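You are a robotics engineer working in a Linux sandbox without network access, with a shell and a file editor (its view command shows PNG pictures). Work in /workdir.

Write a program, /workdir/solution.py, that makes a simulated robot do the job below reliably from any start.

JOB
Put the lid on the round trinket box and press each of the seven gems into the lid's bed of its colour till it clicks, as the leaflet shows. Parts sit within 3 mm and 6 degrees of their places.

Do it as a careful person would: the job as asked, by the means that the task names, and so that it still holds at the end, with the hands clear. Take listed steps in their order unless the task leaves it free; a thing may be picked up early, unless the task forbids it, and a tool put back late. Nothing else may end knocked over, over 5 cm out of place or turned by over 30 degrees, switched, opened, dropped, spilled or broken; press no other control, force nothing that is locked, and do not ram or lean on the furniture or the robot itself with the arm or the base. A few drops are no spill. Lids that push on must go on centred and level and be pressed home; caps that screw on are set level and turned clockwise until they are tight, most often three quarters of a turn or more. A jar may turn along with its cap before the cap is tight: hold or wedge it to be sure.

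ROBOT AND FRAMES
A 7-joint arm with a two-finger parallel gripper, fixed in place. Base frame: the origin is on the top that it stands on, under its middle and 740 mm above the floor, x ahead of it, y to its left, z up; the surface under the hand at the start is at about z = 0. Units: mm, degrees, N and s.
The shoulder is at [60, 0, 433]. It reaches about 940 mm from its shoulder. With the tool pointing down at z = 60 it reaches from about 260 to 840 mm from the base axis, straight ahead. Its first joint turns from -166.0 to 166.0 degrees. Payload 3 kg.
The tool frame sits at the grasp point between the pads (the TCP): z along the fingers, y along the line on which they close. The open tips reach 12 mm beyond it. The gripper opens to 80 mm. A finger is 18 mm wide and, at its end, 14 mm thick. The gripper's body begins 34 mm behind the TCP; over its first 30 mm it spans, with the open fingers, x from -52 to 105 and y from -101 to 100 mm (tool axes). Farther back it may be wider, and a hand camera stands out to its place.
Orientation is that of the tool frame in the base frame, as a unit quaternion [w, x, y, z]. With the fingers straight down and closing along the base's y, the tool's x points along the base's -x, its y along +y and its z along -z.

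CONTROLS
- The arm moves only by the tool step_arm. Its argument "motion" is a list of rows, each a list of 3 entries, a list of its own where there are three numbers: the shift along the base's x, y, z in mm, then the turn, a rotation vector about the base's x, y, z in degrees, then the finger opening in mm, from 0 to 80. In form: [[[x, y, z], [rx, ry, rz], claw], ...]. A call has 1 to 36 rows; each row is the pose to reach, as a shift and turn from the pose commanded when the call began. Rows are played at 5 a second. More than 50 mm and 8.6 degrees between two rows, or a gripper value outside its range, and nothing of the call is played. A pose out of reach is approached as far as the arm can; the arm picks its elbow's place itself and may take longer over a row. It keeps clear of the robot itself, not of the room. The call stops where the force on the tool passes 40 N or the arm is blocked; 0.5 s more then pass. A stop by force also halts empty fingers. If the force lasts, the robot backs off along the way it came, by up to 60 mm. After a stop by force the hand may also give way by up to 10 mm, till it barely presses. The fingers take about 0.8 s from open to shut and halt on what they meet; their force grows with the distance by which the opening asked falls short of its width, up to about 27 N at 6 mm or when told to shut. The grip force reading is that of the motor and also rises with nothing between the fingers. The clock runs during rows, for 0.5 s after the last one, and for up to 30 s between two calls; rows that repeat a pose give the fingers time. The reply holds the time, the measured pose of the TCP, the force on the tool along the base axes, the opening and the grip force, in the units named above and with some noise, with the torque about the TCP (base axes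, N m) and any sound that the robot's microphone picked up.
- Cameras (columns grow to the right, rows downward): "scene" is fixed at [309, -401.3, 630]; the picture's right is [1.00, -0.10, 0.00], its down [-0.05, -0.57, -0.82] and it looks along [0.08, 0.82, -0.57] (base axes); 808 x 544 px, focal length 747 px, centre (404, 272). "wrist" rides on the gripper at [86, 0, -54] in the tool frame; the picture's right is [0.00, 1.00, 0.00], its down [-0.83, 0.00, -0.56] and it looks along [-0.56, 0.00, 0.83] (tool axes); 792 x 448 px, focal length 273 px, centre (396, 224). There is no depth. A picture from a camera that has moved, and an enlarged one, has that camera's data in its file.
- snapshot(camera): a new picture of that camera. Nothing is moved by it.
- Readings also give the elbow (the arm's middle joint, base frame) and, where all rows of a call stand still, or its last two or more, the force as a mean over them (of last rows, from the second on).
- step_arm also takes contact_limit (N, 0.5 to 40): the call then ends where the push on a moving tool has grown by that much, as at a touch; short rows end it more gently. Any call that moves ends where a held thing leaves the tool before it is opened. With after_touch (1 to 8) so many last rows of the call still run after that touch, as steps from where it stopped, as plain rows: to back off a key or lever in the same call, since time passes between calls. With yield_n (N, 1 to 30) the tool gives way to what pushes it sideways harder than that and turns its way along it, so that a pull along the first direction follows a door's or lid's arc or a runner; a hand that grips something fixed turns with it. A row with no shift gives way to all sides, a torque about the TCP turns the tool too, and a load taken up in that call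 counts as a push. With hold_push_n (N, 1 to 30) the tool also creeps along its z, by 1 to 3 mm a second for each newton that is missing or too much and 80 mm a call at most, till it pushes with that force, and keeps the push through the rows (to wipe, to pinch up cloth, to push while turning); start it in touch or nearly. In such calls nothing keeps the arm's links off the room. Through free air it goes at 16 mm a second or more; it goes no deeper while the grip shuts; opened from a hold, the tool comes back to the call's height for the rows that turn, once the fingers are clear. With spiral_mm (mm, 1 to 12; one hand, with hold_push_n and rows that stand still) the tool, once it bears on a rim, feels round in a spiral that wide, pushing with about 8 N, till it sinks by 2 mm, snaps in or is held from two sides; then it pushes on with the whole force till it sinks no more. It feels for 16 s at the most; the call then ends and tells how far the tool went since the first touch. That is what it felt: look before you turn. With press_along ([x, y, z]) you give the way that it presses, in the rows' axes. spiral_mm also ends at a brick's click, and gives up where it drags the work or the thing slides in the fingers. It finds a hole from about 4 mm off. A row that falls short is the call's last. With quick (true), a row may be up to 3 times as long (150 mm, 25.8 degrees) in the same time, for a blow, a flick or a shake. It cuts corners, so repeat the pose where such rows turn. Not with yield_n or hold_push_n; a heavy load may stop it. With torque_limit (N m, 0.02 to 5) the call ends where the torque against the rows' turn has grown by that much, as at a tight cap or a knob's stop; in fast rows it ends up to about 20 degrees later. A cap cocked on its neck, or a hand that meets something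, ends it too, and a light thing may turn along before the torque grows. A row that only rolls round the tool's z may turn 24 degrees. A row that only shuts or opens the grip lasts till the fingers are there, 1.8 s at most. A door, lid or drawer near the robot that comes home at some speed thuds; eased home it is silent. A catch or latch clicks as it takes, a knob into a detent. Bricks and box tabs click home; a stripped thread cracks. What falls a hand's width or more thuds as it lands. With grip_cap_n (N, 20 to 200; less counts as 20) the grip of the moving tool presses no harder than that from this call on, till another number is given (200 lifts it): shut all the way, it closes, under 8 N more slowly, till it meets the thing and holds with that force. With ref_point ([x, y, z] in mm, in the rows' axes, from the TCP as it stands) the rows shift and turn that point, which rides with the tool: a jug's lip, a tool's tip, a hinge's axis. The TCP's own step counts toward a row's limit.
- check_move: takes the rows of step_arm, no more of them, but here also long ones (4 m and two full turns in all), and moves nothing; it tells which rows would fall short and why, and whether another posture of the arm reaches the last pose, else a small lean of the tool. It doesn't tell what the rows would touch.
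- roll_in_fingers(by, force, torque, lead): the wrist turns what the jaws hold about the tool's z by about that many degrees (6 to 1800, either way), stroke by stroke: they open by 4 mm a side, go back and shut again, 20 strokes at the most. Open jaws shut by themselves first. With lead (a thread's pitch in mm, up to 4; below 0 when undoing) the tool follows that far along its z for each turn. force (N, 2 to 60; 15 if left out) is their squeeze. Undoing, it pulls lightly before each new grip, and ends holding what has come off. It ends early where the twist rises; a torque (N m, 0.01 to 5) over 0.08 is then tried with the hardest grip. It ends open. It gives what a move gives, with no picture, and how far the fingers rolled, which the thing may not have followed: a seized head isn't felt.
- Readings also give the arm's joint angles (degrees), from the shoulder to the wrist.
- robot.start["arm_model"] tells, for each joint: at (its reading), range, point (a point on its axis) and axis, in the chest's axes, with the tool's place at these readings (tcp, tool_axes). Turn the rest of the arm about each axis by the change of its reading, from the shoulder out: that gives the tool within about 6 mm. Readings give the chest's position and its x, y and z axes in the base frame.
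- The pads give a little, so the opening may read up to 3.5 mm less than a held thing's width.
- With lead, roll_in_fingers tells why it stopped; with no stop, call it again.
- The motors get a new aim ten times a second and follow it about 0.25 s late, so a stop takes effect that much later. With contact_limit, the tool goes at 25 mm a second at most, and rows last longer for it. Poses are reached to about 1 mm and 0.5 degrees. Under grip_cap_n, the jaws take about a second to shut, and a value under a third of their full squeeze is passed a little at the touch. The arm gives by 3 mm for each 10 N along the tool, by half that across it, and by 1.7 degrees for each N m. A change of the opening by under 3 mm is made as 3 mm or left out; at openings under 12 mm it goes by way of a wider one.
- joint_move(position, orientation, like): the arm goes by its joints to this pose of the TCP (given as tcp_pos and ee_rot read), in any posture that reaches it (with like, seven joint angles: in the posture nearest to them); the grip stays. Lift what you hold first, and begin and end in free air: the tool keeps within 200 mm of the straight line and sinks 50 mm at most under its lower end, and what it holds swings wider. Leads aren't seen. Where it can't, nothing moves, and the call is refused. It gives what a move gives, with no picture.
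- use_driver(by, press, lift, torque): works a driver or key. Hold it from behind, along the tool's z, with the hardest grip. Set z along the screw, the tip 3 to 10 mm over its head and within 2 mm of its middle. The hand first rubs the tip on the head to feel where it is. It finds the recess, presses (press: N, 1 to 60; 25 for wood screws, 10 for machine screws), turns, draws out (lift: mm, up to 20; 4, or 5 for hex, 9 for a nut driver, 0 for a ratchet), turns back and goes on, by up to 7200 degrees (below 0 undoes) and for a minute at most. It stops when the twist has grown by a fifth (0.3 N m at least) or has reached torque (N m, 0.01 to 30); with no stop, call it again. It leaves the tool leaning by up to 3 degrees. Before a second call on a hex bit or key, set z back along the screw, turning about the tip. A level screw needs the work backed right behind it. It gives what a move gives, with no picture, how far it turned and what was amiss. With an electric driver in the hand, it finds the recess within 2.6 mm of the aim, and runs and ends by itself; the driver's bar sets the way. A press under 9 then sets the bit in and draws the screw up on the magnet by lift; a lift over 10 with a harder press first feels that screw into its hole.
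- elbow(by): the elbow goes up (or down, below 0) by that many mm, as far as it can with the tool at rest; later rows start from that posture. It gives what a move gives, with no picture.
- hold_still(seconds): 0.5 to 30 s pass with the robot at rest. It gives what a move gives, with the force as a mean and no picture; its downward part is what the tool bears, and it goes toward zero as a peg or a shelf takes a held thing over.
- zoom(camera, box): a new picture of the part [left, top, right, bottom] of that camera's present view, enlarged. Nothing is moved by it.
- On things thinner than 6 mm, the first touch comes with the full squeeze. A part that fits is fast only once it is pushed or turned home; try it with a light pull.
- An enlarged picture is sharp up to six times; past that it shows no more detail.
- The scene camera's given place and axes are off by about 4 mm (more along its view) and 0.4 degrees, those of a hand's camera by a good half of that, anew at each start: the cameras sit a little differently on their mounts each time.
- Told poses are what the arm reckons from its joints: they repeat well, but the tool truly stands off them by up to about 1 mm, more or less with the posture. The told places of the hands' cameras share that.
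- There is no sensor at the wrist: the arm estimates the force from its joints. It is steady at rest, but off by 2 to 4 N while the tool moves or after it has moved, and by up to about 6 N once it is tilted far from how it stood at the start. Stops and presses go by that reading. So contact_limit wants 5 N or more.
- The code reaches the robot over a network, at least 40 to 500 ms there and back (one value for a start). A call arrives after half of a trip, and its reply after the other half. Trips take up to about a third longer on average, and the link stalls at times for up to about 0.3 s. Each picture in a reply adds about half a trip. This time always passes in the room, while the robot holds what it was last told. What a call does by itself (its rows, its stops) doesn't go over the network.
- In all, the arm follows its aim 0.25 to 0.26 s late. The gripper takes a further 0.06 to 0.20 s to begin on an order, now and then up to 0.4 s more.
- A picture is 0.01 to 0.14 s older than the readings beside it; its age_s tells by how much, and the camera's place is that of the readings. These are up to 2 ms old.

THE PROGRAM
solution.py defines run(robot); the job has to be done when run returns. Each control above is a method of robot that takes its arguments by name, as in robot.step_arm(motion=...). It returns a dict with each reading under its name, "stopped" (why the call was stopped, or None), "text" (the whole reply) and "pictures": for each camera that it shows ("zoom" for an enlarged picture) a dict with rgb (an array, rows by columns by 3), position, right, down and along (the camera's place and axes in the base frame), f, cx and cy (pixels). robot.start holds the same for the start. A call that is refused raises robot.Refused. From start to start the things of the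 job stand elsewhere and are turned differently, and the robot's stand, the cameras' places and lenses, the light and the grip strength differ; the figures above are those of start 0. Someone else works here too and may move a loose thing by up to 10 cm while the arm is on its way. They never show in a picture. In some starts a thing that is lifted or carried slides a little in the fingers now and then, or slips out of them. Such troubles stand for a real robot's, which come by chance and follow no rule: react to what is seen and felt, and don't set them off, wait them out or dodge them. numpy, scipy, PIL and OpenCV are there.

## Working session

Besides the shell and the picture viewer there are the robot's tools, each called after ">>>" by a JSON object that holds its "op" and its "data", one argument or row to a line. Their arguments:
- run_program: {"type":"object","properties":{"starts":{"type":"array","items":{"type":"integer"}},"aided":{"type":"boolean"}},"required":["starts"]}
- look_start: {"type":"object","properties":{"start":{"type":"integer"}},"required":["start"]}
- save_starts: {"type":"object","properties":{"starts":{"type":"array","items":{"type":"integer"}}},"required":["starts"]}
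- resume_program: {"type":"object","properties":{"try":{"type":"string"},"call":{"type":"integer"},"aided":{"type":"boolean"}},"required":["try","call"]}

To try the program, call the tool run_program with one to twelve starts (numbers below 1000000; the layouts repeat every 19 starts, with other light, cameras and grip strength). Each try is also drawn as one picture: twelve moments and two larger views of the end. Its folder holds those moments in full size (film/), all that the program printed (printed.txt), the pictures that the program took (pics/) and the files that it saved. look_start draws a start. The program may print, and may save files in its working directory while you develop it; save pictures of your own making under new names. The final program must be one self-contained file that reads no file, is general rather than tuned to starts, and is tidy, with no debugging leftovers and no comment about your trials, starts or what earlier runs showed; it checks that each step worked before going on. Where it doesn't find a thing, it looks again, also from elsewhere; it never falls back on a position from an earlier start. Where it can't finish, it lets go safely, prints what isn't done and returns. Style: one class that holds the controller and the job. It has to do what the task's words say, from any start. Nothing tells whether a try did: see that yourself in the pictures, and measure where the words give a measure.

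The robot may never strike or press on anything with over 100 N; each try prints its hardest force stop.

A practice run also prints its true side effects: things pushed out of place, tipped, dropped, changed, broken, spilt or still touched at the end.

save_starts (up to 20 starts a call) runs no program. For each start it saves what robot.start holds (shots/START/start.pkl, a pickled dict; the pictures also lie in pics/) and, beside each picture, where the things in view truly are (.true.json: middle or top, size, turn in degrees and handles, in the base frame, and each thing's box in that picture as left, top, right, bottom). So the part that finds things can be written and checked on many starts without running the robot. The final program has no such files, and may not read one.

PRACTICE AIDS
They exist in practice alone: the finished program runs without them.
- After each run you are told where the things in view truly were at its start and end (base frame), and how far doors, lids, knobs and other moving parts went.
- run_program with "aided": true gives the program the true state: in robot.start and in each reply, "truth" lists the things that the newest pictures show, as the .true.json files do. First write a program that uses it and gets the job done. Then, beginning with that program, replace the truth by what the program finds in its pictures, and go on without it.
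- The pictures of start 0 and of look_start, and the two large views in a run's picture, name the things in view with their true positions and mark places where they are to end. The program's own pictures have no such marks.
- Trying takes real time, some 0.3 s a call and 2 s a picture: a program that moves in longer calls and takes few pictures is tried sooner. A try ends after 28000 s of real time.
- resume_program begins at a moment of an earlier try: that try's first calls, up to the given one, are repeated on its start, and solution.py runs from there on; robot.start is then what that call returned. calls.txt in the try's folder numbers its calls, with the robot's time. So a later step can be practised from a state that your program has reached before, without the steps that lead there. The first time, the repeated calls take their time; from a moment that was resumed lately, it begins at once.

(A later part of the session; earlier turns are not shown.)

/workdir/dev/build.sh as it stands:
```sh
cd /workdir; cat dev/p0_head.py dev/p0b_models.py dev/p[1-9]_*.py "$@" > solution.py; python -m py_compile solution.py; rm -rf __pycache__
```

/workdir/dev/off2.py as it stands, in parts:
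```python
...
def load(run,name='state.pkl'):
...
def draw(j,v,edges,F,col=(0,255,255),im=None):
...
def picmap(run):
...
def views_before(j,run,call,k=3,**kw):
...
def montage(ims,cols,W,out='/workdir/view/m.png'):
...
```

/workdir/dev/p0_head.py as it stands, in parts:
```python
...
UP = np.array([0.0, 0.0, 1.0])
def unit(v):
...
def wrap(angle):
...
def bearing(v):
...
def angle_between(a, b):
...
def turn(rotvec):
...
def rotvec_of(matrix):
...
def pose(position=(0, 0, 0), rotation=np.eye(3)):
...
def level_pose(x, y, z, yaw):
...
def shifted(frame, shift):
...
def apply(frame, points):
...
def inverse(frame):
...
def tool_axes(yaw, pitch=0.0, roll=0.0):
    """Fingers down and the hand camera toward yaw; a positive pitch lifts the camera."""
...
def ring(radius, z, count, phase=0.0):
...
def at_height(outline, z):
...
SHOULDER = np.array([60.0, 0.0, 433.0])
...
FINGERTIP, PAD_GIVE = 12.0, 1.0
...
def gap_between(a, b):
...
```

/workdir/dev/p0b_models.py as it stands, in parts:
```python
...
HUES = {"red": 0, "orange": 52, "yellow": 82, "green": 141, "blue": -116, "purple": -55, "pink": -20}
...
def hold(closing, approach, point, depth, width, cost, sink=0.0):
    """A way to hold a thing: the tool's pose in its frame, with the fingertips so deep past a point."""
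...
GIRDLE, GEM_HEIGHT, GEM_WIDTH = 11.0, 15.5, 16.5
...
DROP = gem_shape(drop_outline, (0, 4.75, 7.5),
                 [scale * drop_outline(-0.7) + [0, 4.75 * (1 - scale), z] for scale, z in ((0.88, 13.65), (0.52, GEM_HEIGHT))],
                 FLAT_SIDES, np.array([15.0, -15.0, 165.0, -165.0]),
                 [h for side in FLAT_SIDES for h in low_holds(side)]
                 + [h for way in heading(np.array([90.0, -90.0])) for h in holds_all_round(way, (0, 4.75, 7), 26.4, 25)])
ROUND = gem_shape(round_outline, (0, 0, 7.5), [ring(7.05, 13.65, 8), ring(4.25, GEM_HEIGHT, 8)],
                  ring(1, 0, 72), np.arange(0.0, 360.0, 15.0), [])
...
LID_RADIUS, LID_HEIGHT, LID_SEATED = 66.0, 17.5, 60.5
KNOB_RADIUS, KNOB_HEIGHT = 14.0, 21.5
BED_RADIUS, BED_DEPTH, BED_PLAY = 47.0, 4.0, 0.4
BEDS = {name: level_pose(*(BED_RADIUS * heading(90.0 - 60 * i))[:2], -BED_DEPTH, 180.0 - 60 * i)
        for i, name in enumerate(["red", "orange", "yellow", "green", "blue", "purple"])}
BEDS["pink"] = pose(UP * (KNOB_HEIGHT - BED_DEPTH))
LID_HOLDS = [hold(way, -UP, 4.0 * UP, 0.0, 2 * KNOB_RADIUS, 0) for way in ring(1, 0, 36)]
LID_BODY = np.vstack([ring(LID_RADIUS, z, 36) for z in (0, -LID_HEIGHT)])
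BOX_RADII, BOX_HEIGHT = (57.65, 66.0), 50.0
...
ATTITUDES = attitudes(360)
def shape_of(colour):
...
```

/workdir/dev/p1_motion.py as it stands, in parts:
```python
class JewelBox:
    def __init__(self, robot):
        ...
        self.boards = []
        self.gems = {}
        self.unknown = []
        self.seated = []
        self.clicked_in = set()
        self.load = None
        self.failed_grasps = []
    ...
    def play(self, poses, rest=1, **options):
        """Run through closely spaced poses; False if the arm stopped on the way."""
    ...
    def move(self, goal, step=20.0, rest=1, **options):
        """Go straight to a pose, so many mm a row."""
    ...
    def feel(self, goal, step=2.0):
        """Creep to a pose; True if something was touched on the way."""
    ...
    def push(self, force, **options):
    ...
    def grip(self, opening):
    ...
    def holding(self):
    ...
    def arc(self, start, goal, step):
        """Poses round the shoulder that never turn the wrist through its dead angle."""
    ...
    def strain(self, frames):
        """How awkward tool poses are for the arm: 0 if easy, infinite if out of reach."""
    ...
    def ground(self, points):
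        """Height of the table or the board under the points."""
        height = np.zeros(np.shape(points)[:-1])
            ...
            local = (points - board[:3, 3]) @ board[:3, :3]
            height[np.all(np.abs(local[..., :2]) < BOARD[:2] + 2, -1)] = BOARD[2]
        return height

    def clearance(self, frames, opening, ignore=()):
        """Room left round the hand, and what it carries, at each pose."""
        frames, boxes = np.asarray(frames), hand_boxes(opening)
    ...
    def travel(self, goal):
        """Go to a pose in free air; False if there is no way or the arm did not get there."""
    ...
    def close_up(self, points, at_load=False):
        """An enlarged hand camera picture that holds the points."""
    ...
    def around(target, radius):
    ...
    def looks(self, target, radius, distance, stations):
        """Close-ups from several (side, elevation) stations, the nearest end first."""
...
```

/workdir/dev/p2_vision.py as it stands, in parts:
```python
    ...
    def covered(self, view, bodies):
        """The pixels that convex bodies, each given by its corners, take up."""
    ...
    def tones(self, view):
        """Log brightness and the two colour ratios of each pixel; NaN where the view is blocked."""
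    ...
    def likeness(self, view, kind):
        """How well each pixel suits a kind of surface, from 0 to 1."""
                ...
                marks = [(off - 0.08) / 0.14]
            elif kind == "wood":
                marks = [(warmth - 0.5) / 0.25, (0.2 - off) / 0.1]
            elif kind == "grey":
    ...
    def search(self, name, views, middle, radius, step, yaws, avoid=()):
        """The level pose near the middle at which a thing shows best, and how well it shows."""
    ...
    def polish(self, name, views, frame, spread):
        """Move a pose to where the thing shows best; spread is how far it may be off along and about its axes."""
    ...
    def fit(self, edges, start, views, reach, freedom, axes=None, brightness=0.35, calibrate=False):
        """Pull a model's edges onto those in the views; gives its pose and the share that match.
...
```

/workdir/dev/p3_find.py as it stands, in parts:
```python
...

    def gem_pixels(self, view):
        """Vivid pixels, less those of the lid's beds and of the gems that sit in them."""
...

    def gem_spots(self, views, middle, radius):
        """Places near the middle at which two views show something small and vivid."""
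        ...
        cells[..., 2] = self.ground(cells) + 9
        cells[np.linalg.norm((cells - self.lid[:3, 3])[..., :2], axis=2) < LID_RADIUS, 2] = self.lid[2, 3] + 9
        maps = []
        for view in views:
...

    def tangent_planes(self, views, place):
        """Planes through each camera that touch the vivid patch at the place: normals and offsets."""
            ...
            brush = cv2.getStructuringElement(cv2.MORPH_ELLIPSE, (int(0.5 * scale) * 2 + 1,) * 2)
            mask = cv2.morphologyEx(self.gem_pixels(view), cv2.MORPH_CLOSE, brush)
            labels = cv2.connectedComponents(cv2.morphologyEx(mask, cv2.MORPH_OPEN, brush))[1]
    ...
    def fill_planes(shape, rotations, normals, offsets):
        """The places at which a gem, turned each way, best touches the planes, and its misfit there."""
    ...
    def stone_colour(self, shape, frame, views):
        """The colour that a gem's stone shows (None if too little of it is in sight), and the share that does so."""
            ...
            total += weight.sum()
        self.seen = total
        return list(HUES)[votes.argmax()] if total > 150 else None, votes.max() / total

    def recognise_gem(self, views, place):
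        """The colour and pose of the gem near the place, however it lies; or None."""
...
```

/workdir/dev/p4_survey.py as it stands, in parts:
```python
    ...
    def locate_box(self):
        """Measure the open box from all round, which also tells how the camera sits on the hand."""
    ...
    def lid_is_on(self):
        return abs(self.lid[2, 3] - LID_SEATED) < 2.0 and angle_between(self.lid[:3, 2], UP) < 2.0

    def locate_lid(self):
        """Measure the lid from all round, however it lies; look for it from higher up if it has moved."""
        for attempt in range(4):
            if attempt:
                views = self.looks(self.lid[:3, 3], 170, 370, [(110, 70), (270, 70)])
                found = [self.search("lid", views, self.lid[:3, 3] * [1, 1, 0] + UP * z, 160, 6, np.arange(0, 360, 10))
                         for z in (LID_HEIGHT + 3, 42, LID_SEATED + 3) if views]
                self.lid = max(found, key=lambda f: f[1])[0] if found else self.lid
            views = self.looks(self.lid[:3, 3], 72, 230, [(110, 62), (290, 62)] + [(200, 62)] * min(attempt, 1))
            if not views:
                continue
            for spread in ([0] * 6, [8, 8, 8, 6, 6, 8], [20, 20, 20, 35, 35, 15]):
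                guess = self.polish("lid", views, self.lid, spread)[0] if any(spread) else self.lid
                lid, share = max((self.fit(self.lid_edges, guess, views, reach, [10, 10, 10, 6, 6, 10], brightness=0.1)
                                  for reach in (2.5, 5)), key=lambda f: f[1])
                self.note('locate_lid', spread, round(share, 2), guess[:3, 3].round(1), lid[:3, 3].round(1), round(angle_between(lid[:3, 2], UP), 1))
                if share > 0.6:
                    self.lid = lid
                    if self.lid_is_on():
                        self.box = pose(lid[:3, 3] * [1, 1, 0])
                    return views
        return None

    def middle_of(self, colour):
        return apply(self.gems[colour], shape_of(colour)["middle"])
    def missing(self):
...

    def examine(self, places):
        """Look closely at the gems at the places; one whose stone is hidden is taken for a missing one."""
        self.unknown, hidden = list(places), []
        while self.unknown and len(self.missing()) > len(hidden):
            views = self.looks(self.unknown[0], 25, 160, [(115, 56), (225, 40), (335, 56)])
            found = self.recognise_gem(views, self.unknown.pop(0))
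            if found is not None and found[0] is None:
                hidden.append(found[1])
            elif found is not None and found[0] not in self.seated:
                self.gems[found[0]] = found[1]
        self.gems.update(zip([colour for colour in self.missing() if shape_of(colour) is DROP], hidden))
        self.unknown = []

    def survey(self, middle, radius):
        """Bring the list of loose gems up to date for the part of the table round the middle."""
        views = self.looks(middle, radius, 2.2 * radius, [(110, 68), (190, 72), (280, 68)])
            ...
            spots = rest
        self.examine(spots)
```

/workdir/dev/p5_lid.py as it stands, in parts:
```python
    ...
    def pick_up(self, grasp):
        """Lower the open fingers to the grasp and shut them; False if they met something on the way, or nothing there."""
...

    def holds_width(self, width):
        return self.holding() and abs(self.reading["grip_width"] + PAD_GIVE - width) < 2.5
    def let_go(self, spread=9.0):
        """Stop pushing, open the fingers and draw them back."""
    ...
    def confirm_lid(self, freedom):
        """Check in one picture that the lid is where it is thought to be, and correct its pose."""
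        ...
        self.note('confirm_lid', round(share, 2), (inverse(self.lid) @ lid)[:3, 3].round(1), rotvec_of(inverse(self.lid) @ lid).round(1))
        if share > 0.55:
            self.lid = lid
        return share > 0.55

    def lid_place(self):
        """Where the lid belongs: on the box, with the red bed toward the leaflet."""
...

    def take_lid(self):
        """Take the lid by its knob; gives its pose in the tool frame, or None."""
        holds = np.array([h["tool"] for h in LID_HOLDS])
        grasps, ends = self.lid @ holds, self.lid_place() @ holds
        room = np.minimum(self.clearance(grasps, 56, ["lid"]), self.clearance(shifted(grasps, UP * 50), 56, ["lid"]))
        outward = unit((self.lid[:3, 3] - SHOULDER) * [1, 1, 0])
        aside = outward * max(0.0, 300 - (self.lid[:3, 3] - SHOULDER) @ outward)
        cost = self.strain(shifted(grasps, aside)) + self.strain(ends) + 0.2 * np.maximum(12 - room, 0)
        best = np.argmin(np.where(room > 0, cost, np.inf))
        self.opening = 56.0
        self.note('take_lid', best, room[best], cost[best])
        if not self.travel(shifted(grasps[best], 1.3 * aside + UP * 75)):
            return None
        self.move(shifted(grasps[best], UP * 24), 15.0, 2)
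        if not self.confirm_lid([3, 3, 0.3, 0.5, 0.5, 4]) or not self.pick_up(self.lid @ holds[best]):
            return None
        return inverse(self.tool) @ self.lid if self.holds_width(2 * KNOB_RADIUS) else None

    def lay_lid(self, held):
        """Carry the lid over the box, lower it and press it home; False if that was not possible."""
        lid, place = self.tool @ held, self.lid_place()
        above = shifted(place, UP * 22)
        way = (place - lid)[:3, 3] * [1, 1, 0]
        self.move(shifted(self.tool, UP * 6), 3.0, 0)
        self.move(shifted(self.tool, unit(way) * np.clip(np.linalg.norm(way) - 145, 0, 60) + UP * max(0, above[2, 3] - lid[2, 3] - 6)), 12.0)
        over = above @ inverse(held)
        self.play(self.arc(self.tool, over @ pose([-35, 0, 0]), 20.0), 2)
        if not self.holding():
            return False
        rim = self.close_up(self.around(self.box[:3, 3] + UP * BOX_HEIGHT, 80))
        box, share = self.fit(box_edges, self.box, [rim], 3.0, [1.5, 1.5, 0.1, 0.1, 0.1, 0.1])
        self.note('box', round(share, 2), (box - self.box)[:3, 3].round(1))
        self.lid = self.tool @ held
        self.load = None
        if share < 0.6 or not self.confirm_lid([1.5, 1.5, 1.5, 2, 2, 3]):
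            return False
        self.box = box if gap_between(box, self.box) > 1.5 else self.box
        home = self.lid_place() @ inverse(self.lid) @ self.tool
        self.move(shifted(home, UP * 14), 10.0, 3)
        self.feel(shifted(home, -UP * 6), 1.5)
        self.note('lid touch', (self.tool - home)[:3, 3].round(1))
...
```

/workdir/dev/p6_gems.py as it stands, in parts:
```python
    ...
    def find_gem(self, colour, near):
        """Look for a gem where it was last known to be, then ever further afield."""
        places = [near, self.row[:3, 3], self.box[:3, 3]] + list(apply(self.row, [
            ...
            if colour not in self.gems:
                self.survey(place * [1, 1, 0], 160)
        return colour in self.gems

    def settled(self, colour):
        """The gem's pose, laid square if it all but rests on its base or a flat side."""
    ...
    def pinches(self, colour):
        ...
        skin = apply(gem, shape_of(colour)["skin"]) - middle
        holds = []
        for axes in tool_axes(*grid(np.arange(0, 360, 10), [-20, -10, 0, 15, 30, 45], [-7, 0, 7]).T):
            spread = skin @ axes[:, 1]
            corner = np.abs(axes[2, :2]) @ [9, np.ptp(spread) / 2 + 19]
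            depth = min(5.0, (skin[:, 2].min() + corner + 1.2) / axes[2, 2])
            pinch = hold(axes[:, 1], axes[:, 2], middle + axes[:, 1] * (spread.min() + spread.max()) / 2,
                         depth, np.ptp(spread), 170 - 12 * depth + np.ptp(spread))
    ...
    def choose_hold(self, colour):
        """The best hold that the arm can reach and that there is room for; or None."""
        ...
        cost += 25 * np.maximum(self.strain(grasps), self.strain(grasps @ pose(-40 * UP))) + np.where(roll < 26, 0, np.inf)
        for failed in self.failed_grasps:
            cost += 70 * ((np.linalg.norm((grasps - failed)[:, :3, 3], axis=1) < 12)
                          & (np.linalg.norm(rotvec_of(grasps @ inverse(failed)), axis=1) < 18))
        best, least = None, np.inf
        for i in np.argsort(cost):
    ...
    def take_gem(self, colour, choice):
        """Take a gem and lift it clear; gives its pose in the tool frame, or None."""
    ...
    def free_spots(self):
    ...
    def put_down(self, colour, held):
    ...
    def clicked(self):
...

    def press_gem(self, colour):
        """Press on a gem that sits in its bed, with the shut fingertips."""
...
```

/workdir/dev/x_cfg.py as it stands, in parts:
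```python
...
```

View /workdir/view/m.png

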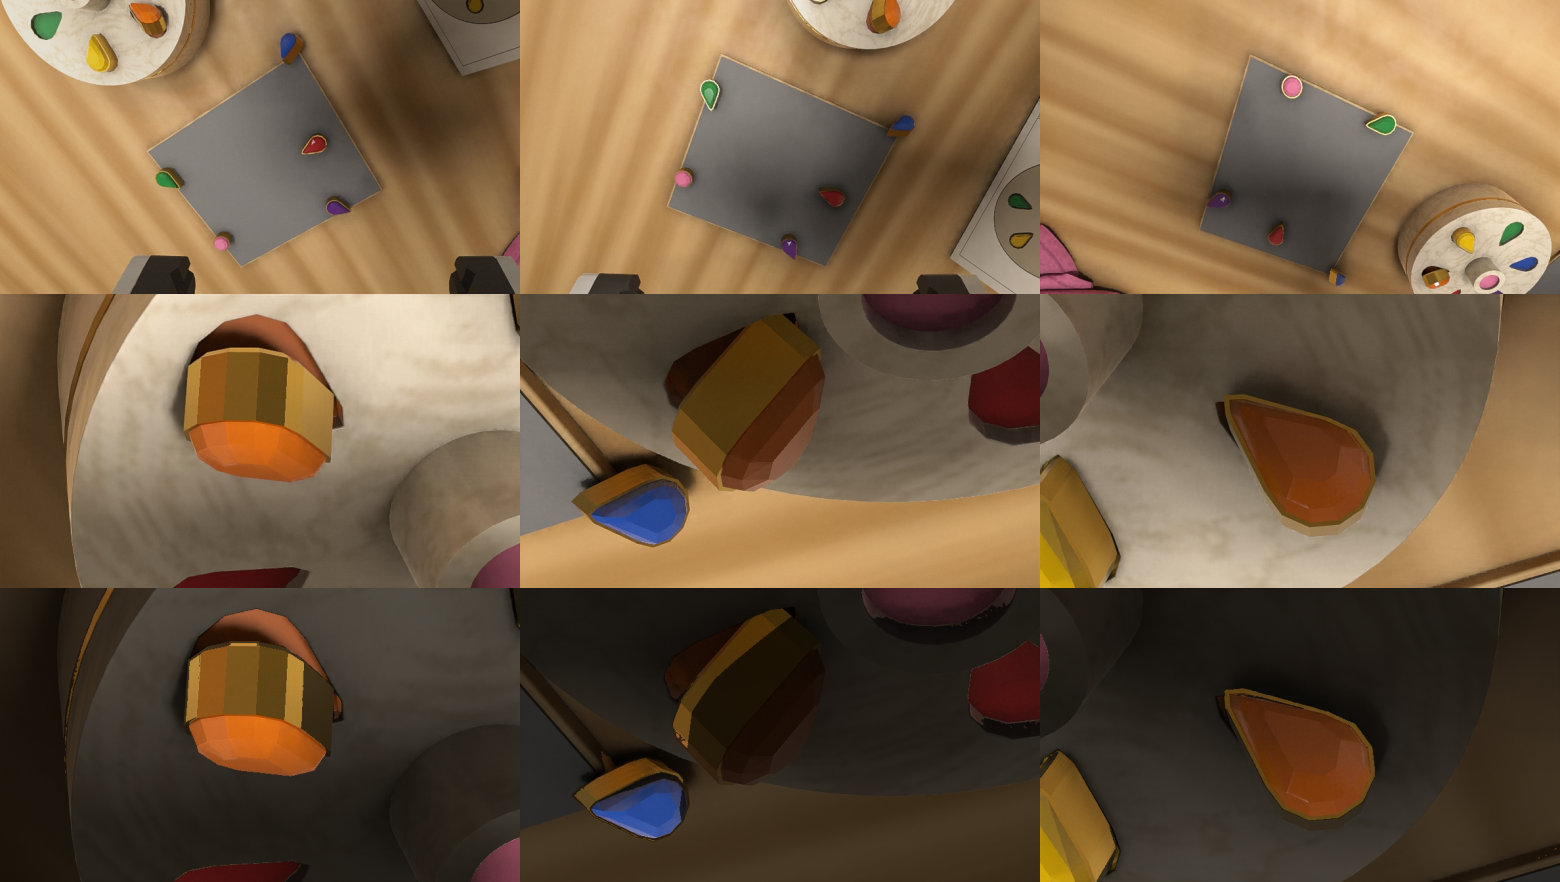

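```bash
cd /workdir; python - <<'E'
def sub(f,a,b,n=1):
    s=open(f).read(); assert s.count(a)>=1,(f,a); open(f,'w').write(s.replace(a,b) if n==0 else s.replace(a,b,n))
def between(f,a,b,new):
    s=open(f).read(); i=s.index(a); k=s.index(b,i) if b else len(s); open(f,'w').write(s[:i]+new+s[k:])
sub('dev/p0b_models.py','''LID_HOLDS = [hold(way, -UP, 4.0 * UP, 0.0, 2 * KNOB_RADIUS, 0) for way in ring(1, 0, 36)]
''','''LID_HOLDS = [hold(way, turn(-lean * way) @ -UP, (4.0 + lean / 6) * UP, 0.0, 2 * KNOB_RADIUS, lean / 6)
             for lean in (0, 12, 24) for way in ring(1, 0, 36)]
''')
f='dev/p1_motion.py'
sub(f,'''        """Height of the table or the board under the points."""''','''        """Height of the table, the board or the closed box under the points."""''')
sub(f,'''BOARD[2]
        return height
''','''BOARD[2]
        if self.lid_is_on():
            height[np.linalg.norm((points - self.lid[:3, 3])[..., :2], axis=-1) < LID_RADIUS] = self.lid[2, 3]
        return height
''')
sub(f,'''        self.gems = {}
''','''        self.gems = {}
        self.sureness = {}
''')
sub('dev/p2_vision.py','''            elif kind == "wood":
''','''            elif kind == "tinted":
                marks = [(strength - 0.3) / 0.24]
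            elif kind == "wood":
''')
f='dev/p3_find.py'
between(f,'    def gem_pixels','    def gem_spots','''    def gem_pixels(self, view, floors=False):
        """Pixels that may belong to a loose gem; with floors, those that suit the bed behind them count too."""
        on_lid = self.covered(view, [apply(self.lid, ring(LID_RADIUS - 1.5, 0, 36))])
        mask = np.where(on_lid, self.likeness(view, "tinted"), self.likeness(view, "vivid")) > 0.5
        hue = bearing(np.nan_to_num(self.tones(view)[..., 1:]))
        for colour, bed in BEDS.items():
            full = colour in self.seated
            body = np.vstack([at_height(shape_of(colour)["outline"](1.5), z) for z in (0, GEM_HEIGHT if full else BED_DEPTH)])
            if full or not floors:
                mask &= ~(self.covered(view, [apply(self.lid @ bed, body)]) & (full | (np.abs(wrap(hue - HUES[colour])) < 32)))
        return mask.astype(np.uint8)

''')
sub(f,'''        cells[np.linalg.norm((cells - self.lid[:3, 3])[..., :2], axis=2) < LID_RADIUS, 2] = self.lid[2, 3] + 9
''','')
sub(f,'def tangent_planes(self, views, place):','def tangent_planes(self, views, place, floors):')
sub(f,'cv2.morphologyEx(self.gem_pixels(view), cv2','cv2.morphologyEx(self.gem_pixels(view, floors), cv2')
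between(f,'    def recognise_gem',None,'''    def gem_guesses(self, views, planes, shape, tries, margin):
        """Fits of a shape from the attitudes that suit the planes best, as (score, colour, pose, share)."""
        rotations = ATTITUDES[::36] if shape is ROUND else ATTITUDES
        places, misfit = self.fill_planes(shape, rotations, *planes)
        limit = misfit.min() + margin
        for _ in range(tries):
            best = misfit.argmin()
            if misfit[best] > limit:
                break
            misfit[(rotations * rotations[best]).sum((1, 2)) > 2.75] = np.inf
            frame, share = self.fit(partial(gem_edges, shape), pose(places[best], rotations[best]), views, 1.8, [3, 3, 3, 15, 15, 15])
            colour, purity = self.stone_colour(shape, frame, views)
            if shape is ROUND and colour in ("red", None):
                colour = "pink"
            loose = self.fill_planes(shape, frame[None, :3, :3], *planes)[1][0]
            skin = apply(frame, shape["skin"])
            ground = self.ground(skin)
            afloat = (skin[:, 2] - ground).min() - 0.6
            score = share - 0.5 * min(loose, 0.6) + 0.2 * purity - 0.3 * (shape_of(colour) is not shape)
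            if (skin[:, 2] - ground).max() > 9:
                yield score - 0.1 * np.clip(max(afloat, -afloat - (BED_DEPTH if ground.any() else 0)) - 1, 0, 3), colour, frame, share

    def recognise_gem(self, views, place):
        """The colour and pose of the gem near the place, however it lies, and how sure that is; or None."""
        by_lid = np.linalg.norm((place - self.lid[:3, 3])[:2]) < LID_RADIUS + 10
        outlines = [self.tangent_planes(views, place, floors) for floors in ((False, True) if by_lid else (False,))]
        found = [(-np.inf, None, None, 0.0)]
        for tries, margin in ((4, 0.2), (16, 1.0)):
            if max(found, key=lambda guess: guess[0])[3] < 0.65:
                found += [guess for planes in outlines if planes is not None for shape in (DROP, ROUND)
                          for guess in self.gem_guesses(views, planes, shape, tries, margin)]
        _, colour, frame, share = max(found, key=lambda guess: guess[0])
        self.note('recognised', frame is not None and desc(colour, frame), round(share, 2), len(found), len(views), place.round())
        return (colour, frame, share) if share > (0.3 if by_lid else 0.45) else None
''')
sub(f,'''        self.seen = total
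''','')
f='dev/p4_survey.py'
sub(f,'''        return abs(self.lid[2, 3] - LID_SEATED) < 2.0 and''','''        return self.lid is not None and abs(self.lid[2, 3] - LID_SEATED) < 2.0 and''')
between(f,'    def locate_lid(self):','    def middle_of','''    def locate_lid(self):
        """Measure the lid from all round, however it lies; look for it from higher up if it has moved."""
        last = self.lid
        for middle in [None, last[:3, 3], self.box[:3, 3]] + list(apply(self.row, [(-390, -10, 0), (-200, -170, 0), (0, -100, 0)])):
            if middle is not None:
                views = self.looks(middle, 170, 370, [(110, 70), (270, 70)])
                found = [self.search("lid", views, middle * [1, 1, 0] + UP * z, 160, 6, np.arange(0, 360, 10))
                         for z in (LID_HEIGHT + 3, 42, LID_SEATED + 3) if views]
                self.lid = max(found + [(last, 0.45)], key=lambda f: f[1])[0]
            views = self.looks(self.lid[:3, 3], 72, 230, [(110, 62), (290, 62)] + [(200, 62)] * (middle is not None))
            for spread in (None, [8, 8, 8, 6, 6, 8], [20, 20, 25, 35, 35, 15]) if views else ():
                guess = self.polish("lid", views, self.lid, spread)[0] if spread else self.lid
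                lid, share = max((self.fit(self.lid_edges, guess, views, reach, [10, 10, 10, 6, 6, 10], brightness=0.1)
                                  for reach in (2.5, 5)), key=lambda f: f[1])
                self.note('locate_lid', spread, round(share, 2), guess[:3, 3].round(1), lid[:3, 3].round(1), round(angle_between(lid[:3, 2], UP), 1))
                if share > 0.55:
                    self.lid = lid
                    self.box = pose(lid[:3, 3] * [1, 1, 0]) if self.lid_is_on() else self.box
                    return True
        self.lid = last
        return False

''')
between(f,'    def examine(self','    def survey','''    def examine(self, places):
        """Look closely at the gems at the places; one whose stone is hidden is taken for a missing one."""
        self.unknown, hidden = list(places), []
        while self.unknown and len(self.missing()) > len(hidden):
            views = self.looks(self.unknown[0], 25, 160, [(115, 56), (225, 40), (335, 56)])
            found = self.recognise_gem(views, self.unknown.pop(0))
            if found is not None and found[0] is None:
                hidden.append(found[1:])
            elif found is not None and found[0] not in self.seated:
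                self.gems[found[0]], self.sureness[found[0]] = found[1:]
        for colour, found in zip([colour for colour in self.missing() if shape_of(colour) is DROP], hidden):
            self.gems[colour], self.sureness[colour] = found
        self.unknown = []

''')
sub(f,'''        self.examine(spots)
''','''        beds = [apply(self.lid @ BEDS[colour], shape_of(colour)["middle"] + 3 * UP) for colour in self.missing()]
        self.examine(spots + [bed for bed in beds if np.linalg.norm((bed - middle)[:2]) < radius - 40])
''')

f='dev/p5_lid.py'
between(f,'    def take_lid',None,'''    def take_lid(self):
        """Take the lid by its knob; gives its pose in the tool frame, or None."""
        holds = np.array([h["tool"] for h in LID_HOLDS])
        grasps, ends = self.lid @ holds, self.lid_place() @ holds
        room = np.minimum(self.clearance(grasps, 56, ["lid"]), self.clearance(shifted(grasps, UP * 50), 56, ["lid"]))
        outward = unit((self.lid[:3, 3] - SHOULDER) * [1, 1, 0])
        aside = outward * max(0.0, 300 - (self.lid[:3, 3] - SHOULDER) @ outward)
        cost = (np.minimum(self.strain(shifted(grasps, aside)), 20) + np.minimum(self.strain(ends), 3)
                + 0.2 * np.maximum(12 - room, 0) + [h["cost"] for h in LID_HOLDS] + self.setbacks(grasps))
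        best = np.argmin(np.where(room > 0, cost, np.inf))
        self.opening = 56.0
        self.note('take_lid', best, room[best], cost[best])
        if self.travel(shifted(grasps[best] @ pose(-75 * UP), 1.3 * aside)) and self.move(grasps[best] @ pose(-24 * UP), 15.0, 2):
            if not self.confirm_lid([3, 3, 0.3, 0.5, 0.5, 4]):
                return None
            if self.pick_up(self.lid @ holds[best]) and self.holds_width(2 * KNOB_RADIUS):
                return inverse(self.tool) @ self.lid
        self.failed_grasps.append(grasps[best])
        return None

    def lift_lid(self, held):
        """Raise the lid till it clears the box, moving toward the box if it starts far from it."""
        lid = self.tool @ held
        way = (self.box - lid)[:3, 3] * [1, 1, 0]
        self.move(shifted(self.tool, UP * 6), 3.0, 0)
        self.move(shifted(self.tool, unit(way) * np.clip(np.linalg.norm(way) - 145, 0, 60) + UP * max(0, LID_SEATED + 16 - lid[2, 3])), 12.0)

    def lay_lid(self, held):
        """Carry the lid over the box, measure both, lower it and press it home; False if that was not possible."""
        over = shifted(self.lid_place(), UP * 22) @ inverse(held)
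        self.play(self.arc(self.tool, over @ pose([-35, 0, 0]), 20.0), 2)
        if not self.holding():
            return False
        rim = self.close_up(self.around(self.box[:3, 3] + UP * BOX_HEIGHT, 80))
        box, share = self.fit(box_edges, self.box, [rim], 3.0, [1.5, 1.5, 0.1, 0.1, 0.1, 0.1])
        self.note('box', round(share, 2), (box - self.box)[:3, 3].round(1))
        self.lid, self.load = self.tool @ held, None
        if share < 0.6 or not self.confirm_lid([1.5, 1.5, 1.5, 2, 2, 3]):
            return False
        self.box = box if gap_between(box, self.box) > 1.5 else self.box
        home = self.lid_place() @ inverse(self.lid) @ self.tool
        self.move(shifted(home, UP * 14), 10.0, 3)
        self.feel(shifted(home, -UP * 6), 1.5)
        self.note('lid touch', (self.tool - home)[:3, 3].round(1))
        if self.holding() and self.tool[2, 3] > home[2, 3] + 3:
            self.push(15, spiral_mm=6)
        if not self.holding() or abs(self.tool[2, 3] - home[2, 3]) > 3.5:
            return False
        self.push(22)
        return True

    def lay_lid_aside(self, held):
        """Lay the lid flat on the bare table."""
        self.lid, self.load = None, apply(held, LID_BODY)
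        self.lift_lid(held)
        for spot in self.free_spots()[:40:4]:
            ends = pose(spot + UP * LID_HEIGHT, turn(np.outer(np.arange(0, 360, 10), UP))) @ inverse(held)
            end = ends[np.argmin(self.strain(ends) + angle_between(ends[:, :3, 0], self.tool[:3, 0]) / 200)]
            if not self.holding() or self.travel(shifted(end, UP * (LID_SEATED + 5))):
                break
        if self.holding():
            self.feel(shifted(self.tool, -UP * ((self.tool @ held)[2, 3] - LID_HEIGHT + 4)), 4.0)

    def close_box(self):
        """Get the lid onto the box, wherever either has got to; True once it is seen to be on."""
        for _ in range(8):
            if not self.locate_lid():
                return False
            self.note('lid at', self.lid[:3, 3].round(1), rotvec_of(self.lid).round(1))
            if self.lid_is_on() and self.lid_pressed:
                return True
            held, in_doubt = self.take_lid(), False
            if held is not None:
                self.load = apply(held, LID_BODY)
                self.lift_lid(held)
                self.lid_pressed = self.holding() and angle_between(held[:3, 2], -UP) < 6 and self.lay_lid(held)
                in_doubt = self.holding() and not self.lid_pressed
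                if in_doubt:
                    self.lay_lid_aside(held)
                lid = self.tool @ held
                self.lid = self.lid_place() if self.lid_pressed else level_pose(*lid[:2, 3], min(lid[2, 3], 45), bearing(lid[:3, 0]))
            self.let_go(28.0)
            if in_doubt:
                self.locate_box()
        return False
''')
sub(f,'''    def holds_width(''','''    def setbacks(self, grasps):
        """How often grasps like each of these have failed."""
        return sum((np.linalg.norm((grasps - failed)[:, :3, 3], axis=1) < 12)
                   & (np.linalg.norm(rotvec_of(grasps @ inverse(failed)), axis=1) < 18) for failed in self.failed_grasps)

    def holds_width(''')
sub('dev/p1_motion.py','''        self.clicked_in = set()
''','''        self.lid_pressed = False
''')
f='dev/p6_gems.py'
between(f,'        for failed in self.failed_grasps:','        best, least','''        cost += 70 * self.setbacks(grasps)
''')
sub(f,'''        if share > 0.55:
            self.gems[colour] = frame
        return share > 0.55
''','''        if share > 0.55:
            self.gems[colour] = frame
        return share > min(0.55, 0.65 * self.sureness[colour])
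''')
sub(f,'''            depth = min(5.0, (skin[:, 2].min() + corner + 1.2) / axes[2, 2])
''','''            depth = min(5.0, (floor + corner + 1.2) / axes[2, 2])
''')
sub(f,'''        holds = []
        for axes in tool_axes(*grid''','''        floor = max(skin[:, 2].min(), self.ground(middle) - middle[2] + 0.5)
        holds = []
        for axes in tool_axes(*grid''')
between(f,'    def press_gem',None,'''    def lies_in_bed(self, colour):
        """True if the loose gem has dropped square into its own bed."""
        off = inverse(self.lid @ BEDS[colour]) @ self.gems[colour]
        askew = np.linalg.norm(rotvec_of(off)) if shape_of(colour) is DROP else angle_between(off[:3, 2], UP)
        return np.hypot(*apply(off, shape_of(colour)["middle"])[:2] - shape_of(colour)["middle"][:2]) < 2 and off[2, 3] < BED_DEPTH and askew < 10

    def press_gem(self, colour):
        """Press on a gem that sits in its bed, with the shut fingertips; True if it clicks or is home."""
        ends = self.lid @ BEDS[colour] @ pose([0, 0.6 * shape_of(colour)["middle"][1], GEM_HEIGHT + FINGERTIP],
                                              tool_axes(np.arange(0.0, 360.0, 30.0)))
        end = ends[np.argmin(self.strain(ends) + np.maximum(2 - self.clearance(ends, 0, [colour]), 0))]
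        self.opening, self.sounds, height = 0.0, [], np.inf
        if self.travel(shifted(end, UP * 14)) and self.feel(shifted(end, -UP * 3), 2.0):
            self.note('press touch', (self.tool - end)[:3, 3].round(1))
            self.push(32)
            height = self.tool[2, 3] - end[2, 3]
            self.note('press', (self.tool - end)[:3, 3].round(1))
        self.move(shifted(self.tool, UP * 35), 10.0)
        self.grip(40)
        return self.clicked() or height < 0.5

    def set_gem(self, colour):
        """Get one gem into its bed, however it lies and whatever befalls it on the way."""
        near, pressed = self.row[:3, 3], False
        for _ in range(20):
            if not (self.lid_is_on() or self.close_box()) or not self.find_gem(colour, near):
                return False
            near, self.gems[colour] = self.middle_of(colour), self.settled(colour)
            pressed = not pressed and self.lies_in_bed(colour)
            if pressed:
                self.note('== press', desc(colour, self.gems[colour]))
                done = self.press_gem(colour)
            else:
                choice = self.choose_hold(colour)
                self.note('==', desc(colour, self.gems[colour]), None if choice is None else self.info)
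                if choice is None:
                    return False
                held = self.take_gem(colour, choice)
                done = held is not None and choice["seats"] and self.holds_width(GEM_WIDTH) and self.seat_gem(colour, held)
                if held is not None:
                    if self.holding() and not done:
                        self.put_down(colour, held)
                    near = apply(self.tool @ held, shape_of(colour)["middle"])
                    near[2] = self.ground(near) + 8
                    self.let_go()
                    if done and not self.clicked():
                        done = self.press_gem(colour)
            self.gems.pop(colour, None)
            if done:
                self.seated.append(colour)
                return True
            self.examine([near])
        return False
''')
E
cat > dev/t12.py <<'E'
exec(open('/workdir/dev/off2.py').read())
run='021_start2'; j=load(run,'drop_247.pkl'); j.sureness={}
print(LID_HOLDS[36]['tool'].round(2))
ims=[]
for call in (263,318,342):
    V=views_before(j,run,call,3); t=time.time()
    r=j.recognise_gem(V,np.array([214,-440,69.5])); print(time.time()-t)
    for v in V: ims.append(draw(j,v,partial(gem_edges,DROP),r[1]) if r else v['rgb'])
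montage(ims,3,400)
for call in (250,252,254,255,256): pass
m=picmap(run); print([c for c in m if 245<c<265])
V=views_before(j,run,254,3); print(j.gem_spots(V,np.array([212,-447,0.]),190))
E
python dev/t12.py
```

```text
[[ 0.    1.    0.    0.  ]
 [ 0.98  0.   -0.21  2.49]
 [-0.21  0.   -0.98 17.74]
 [ 0.    0.    0.    1.  ]]
    recognised orange [ 212.9 -441.1   66.4] tilt 43 low 57.1 0.81 41 3 [ 214. -440.   70.]
1.811673879623413
    recognised orange [ 212.9 -440.7   66. ] tilt 42 low 56.7 0.76 40 3 [ 214. -440.   70.]
1.7307355403900146
    recognised orange [ 213.  -441.1   66.2] tilt 43 low 56.8 0.81 40 3 [ 214. -440.   70.]
1.833965539932251
[252, 254, 256, 258, 260, 263]
[array([ 114., -549.,   15.]), array([ 286., -509.,    9.]), array([ 116., -637.,   15.]), array([ 258., -597.,   15.])]
```

View /workdir/view/m.png

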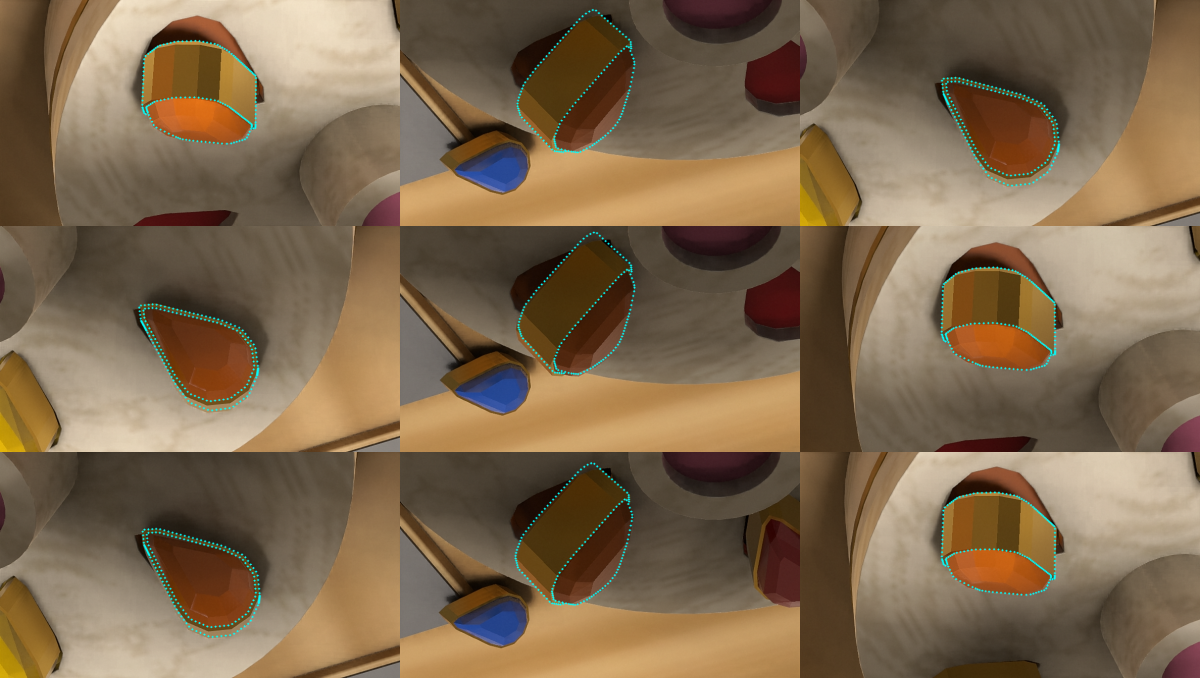

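```bash
cd /workdir; cat > dev/ed.py <<'E'
def sub(f,a,b,n=1):
    s=open(f).read(); assert s.count(a)>=1,(f,a); open(f,'w').write(s.replace(a,b) if n==0 else s.replace(a,b,n))
def between(f,a,b,new):
    s=open(f).read(); i=s.index(a); k=s.index(b,i) if b else len(s); open(f,'w').write(s[:i]+new+s[k:])
E
python - <<'E'
exec(open('dev/ed.py').read())
sub('dev/p0b_models.py','turn(-lean * way) @ -UP','turn(lean * way) @ -UP')
sub('dev/p1_motion.py','self.sureness = {}','self.guesses = {}')
sub('dev/p3_find.py','''        return (colour, frame, share) if share > (0.3 if by_lid else 0.45) else None
''','''        return colour, frame, share
''')
sub('dev/p3_find.py','however it lies, and how sure that is; or None.','however it lies, and how sure that is, from 0 to 1.')
between('dev/p4_survey.py','            found = self.recognise_gem(views','    def survey','''            colour, frame, share = self.recognise_gem(views, self.unknown.pop(0))
            if share > 0.55 and colour is None:
                hidden.append(frame)
            elif share > 0.55 and colour not in self.seated:
                self.gems[colour] = frame
                self.guesses.pop(colour, None)
            elif share > 0.3:
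                self.guesses[colour] = frame
        self.gems.update(zip([colour for colour in self.missing() if shape_of(colour) is DROP], hidden))
        self.unknown = []

''')
f='dev/p6_gems.py'
sub(f,'return share > min(0.55, 0.65 * self.sureness[colour])','return share > 0.55 or colour in self.guesses')
sub(f,'''                self.survey(place * [1, 1, 0], 160)
''','''                self.survey(place * [1, 1, 0], 160)
        if colour not in self.gems and colour in self.guesses:
            self.gems[colour] = self.guesses[colour]
''')
sub(f,'then ever further afield."""','then ever further afield; at last go by an unsure sighting."""')
sub(f,'''            self.gems.pop(colour, None)
            if done:''','''            self.gems.pop(colour, None)
            self.guesses.pop(colour, None)
            if done:''')
E
echo "DROPS=dict(lid=2,gem=6,lid_zone=(20,125),gem_zone=(0,75),p_lid=1,p_gem=0.6,limit=1700)" > dev/x_cfg.py
sh dev/build.sh dev/x_common.py dev/x_cfg.py dev/x_drop.py
cat > dev/show.sh <<'E'
# usage: show.sh run_start pattern
cut -c1-${3:-170} /workdir/runs/$1/notes.txt | grep -E "$2" | sed 's/| F.*//'
E
```

```text
(no output)
```

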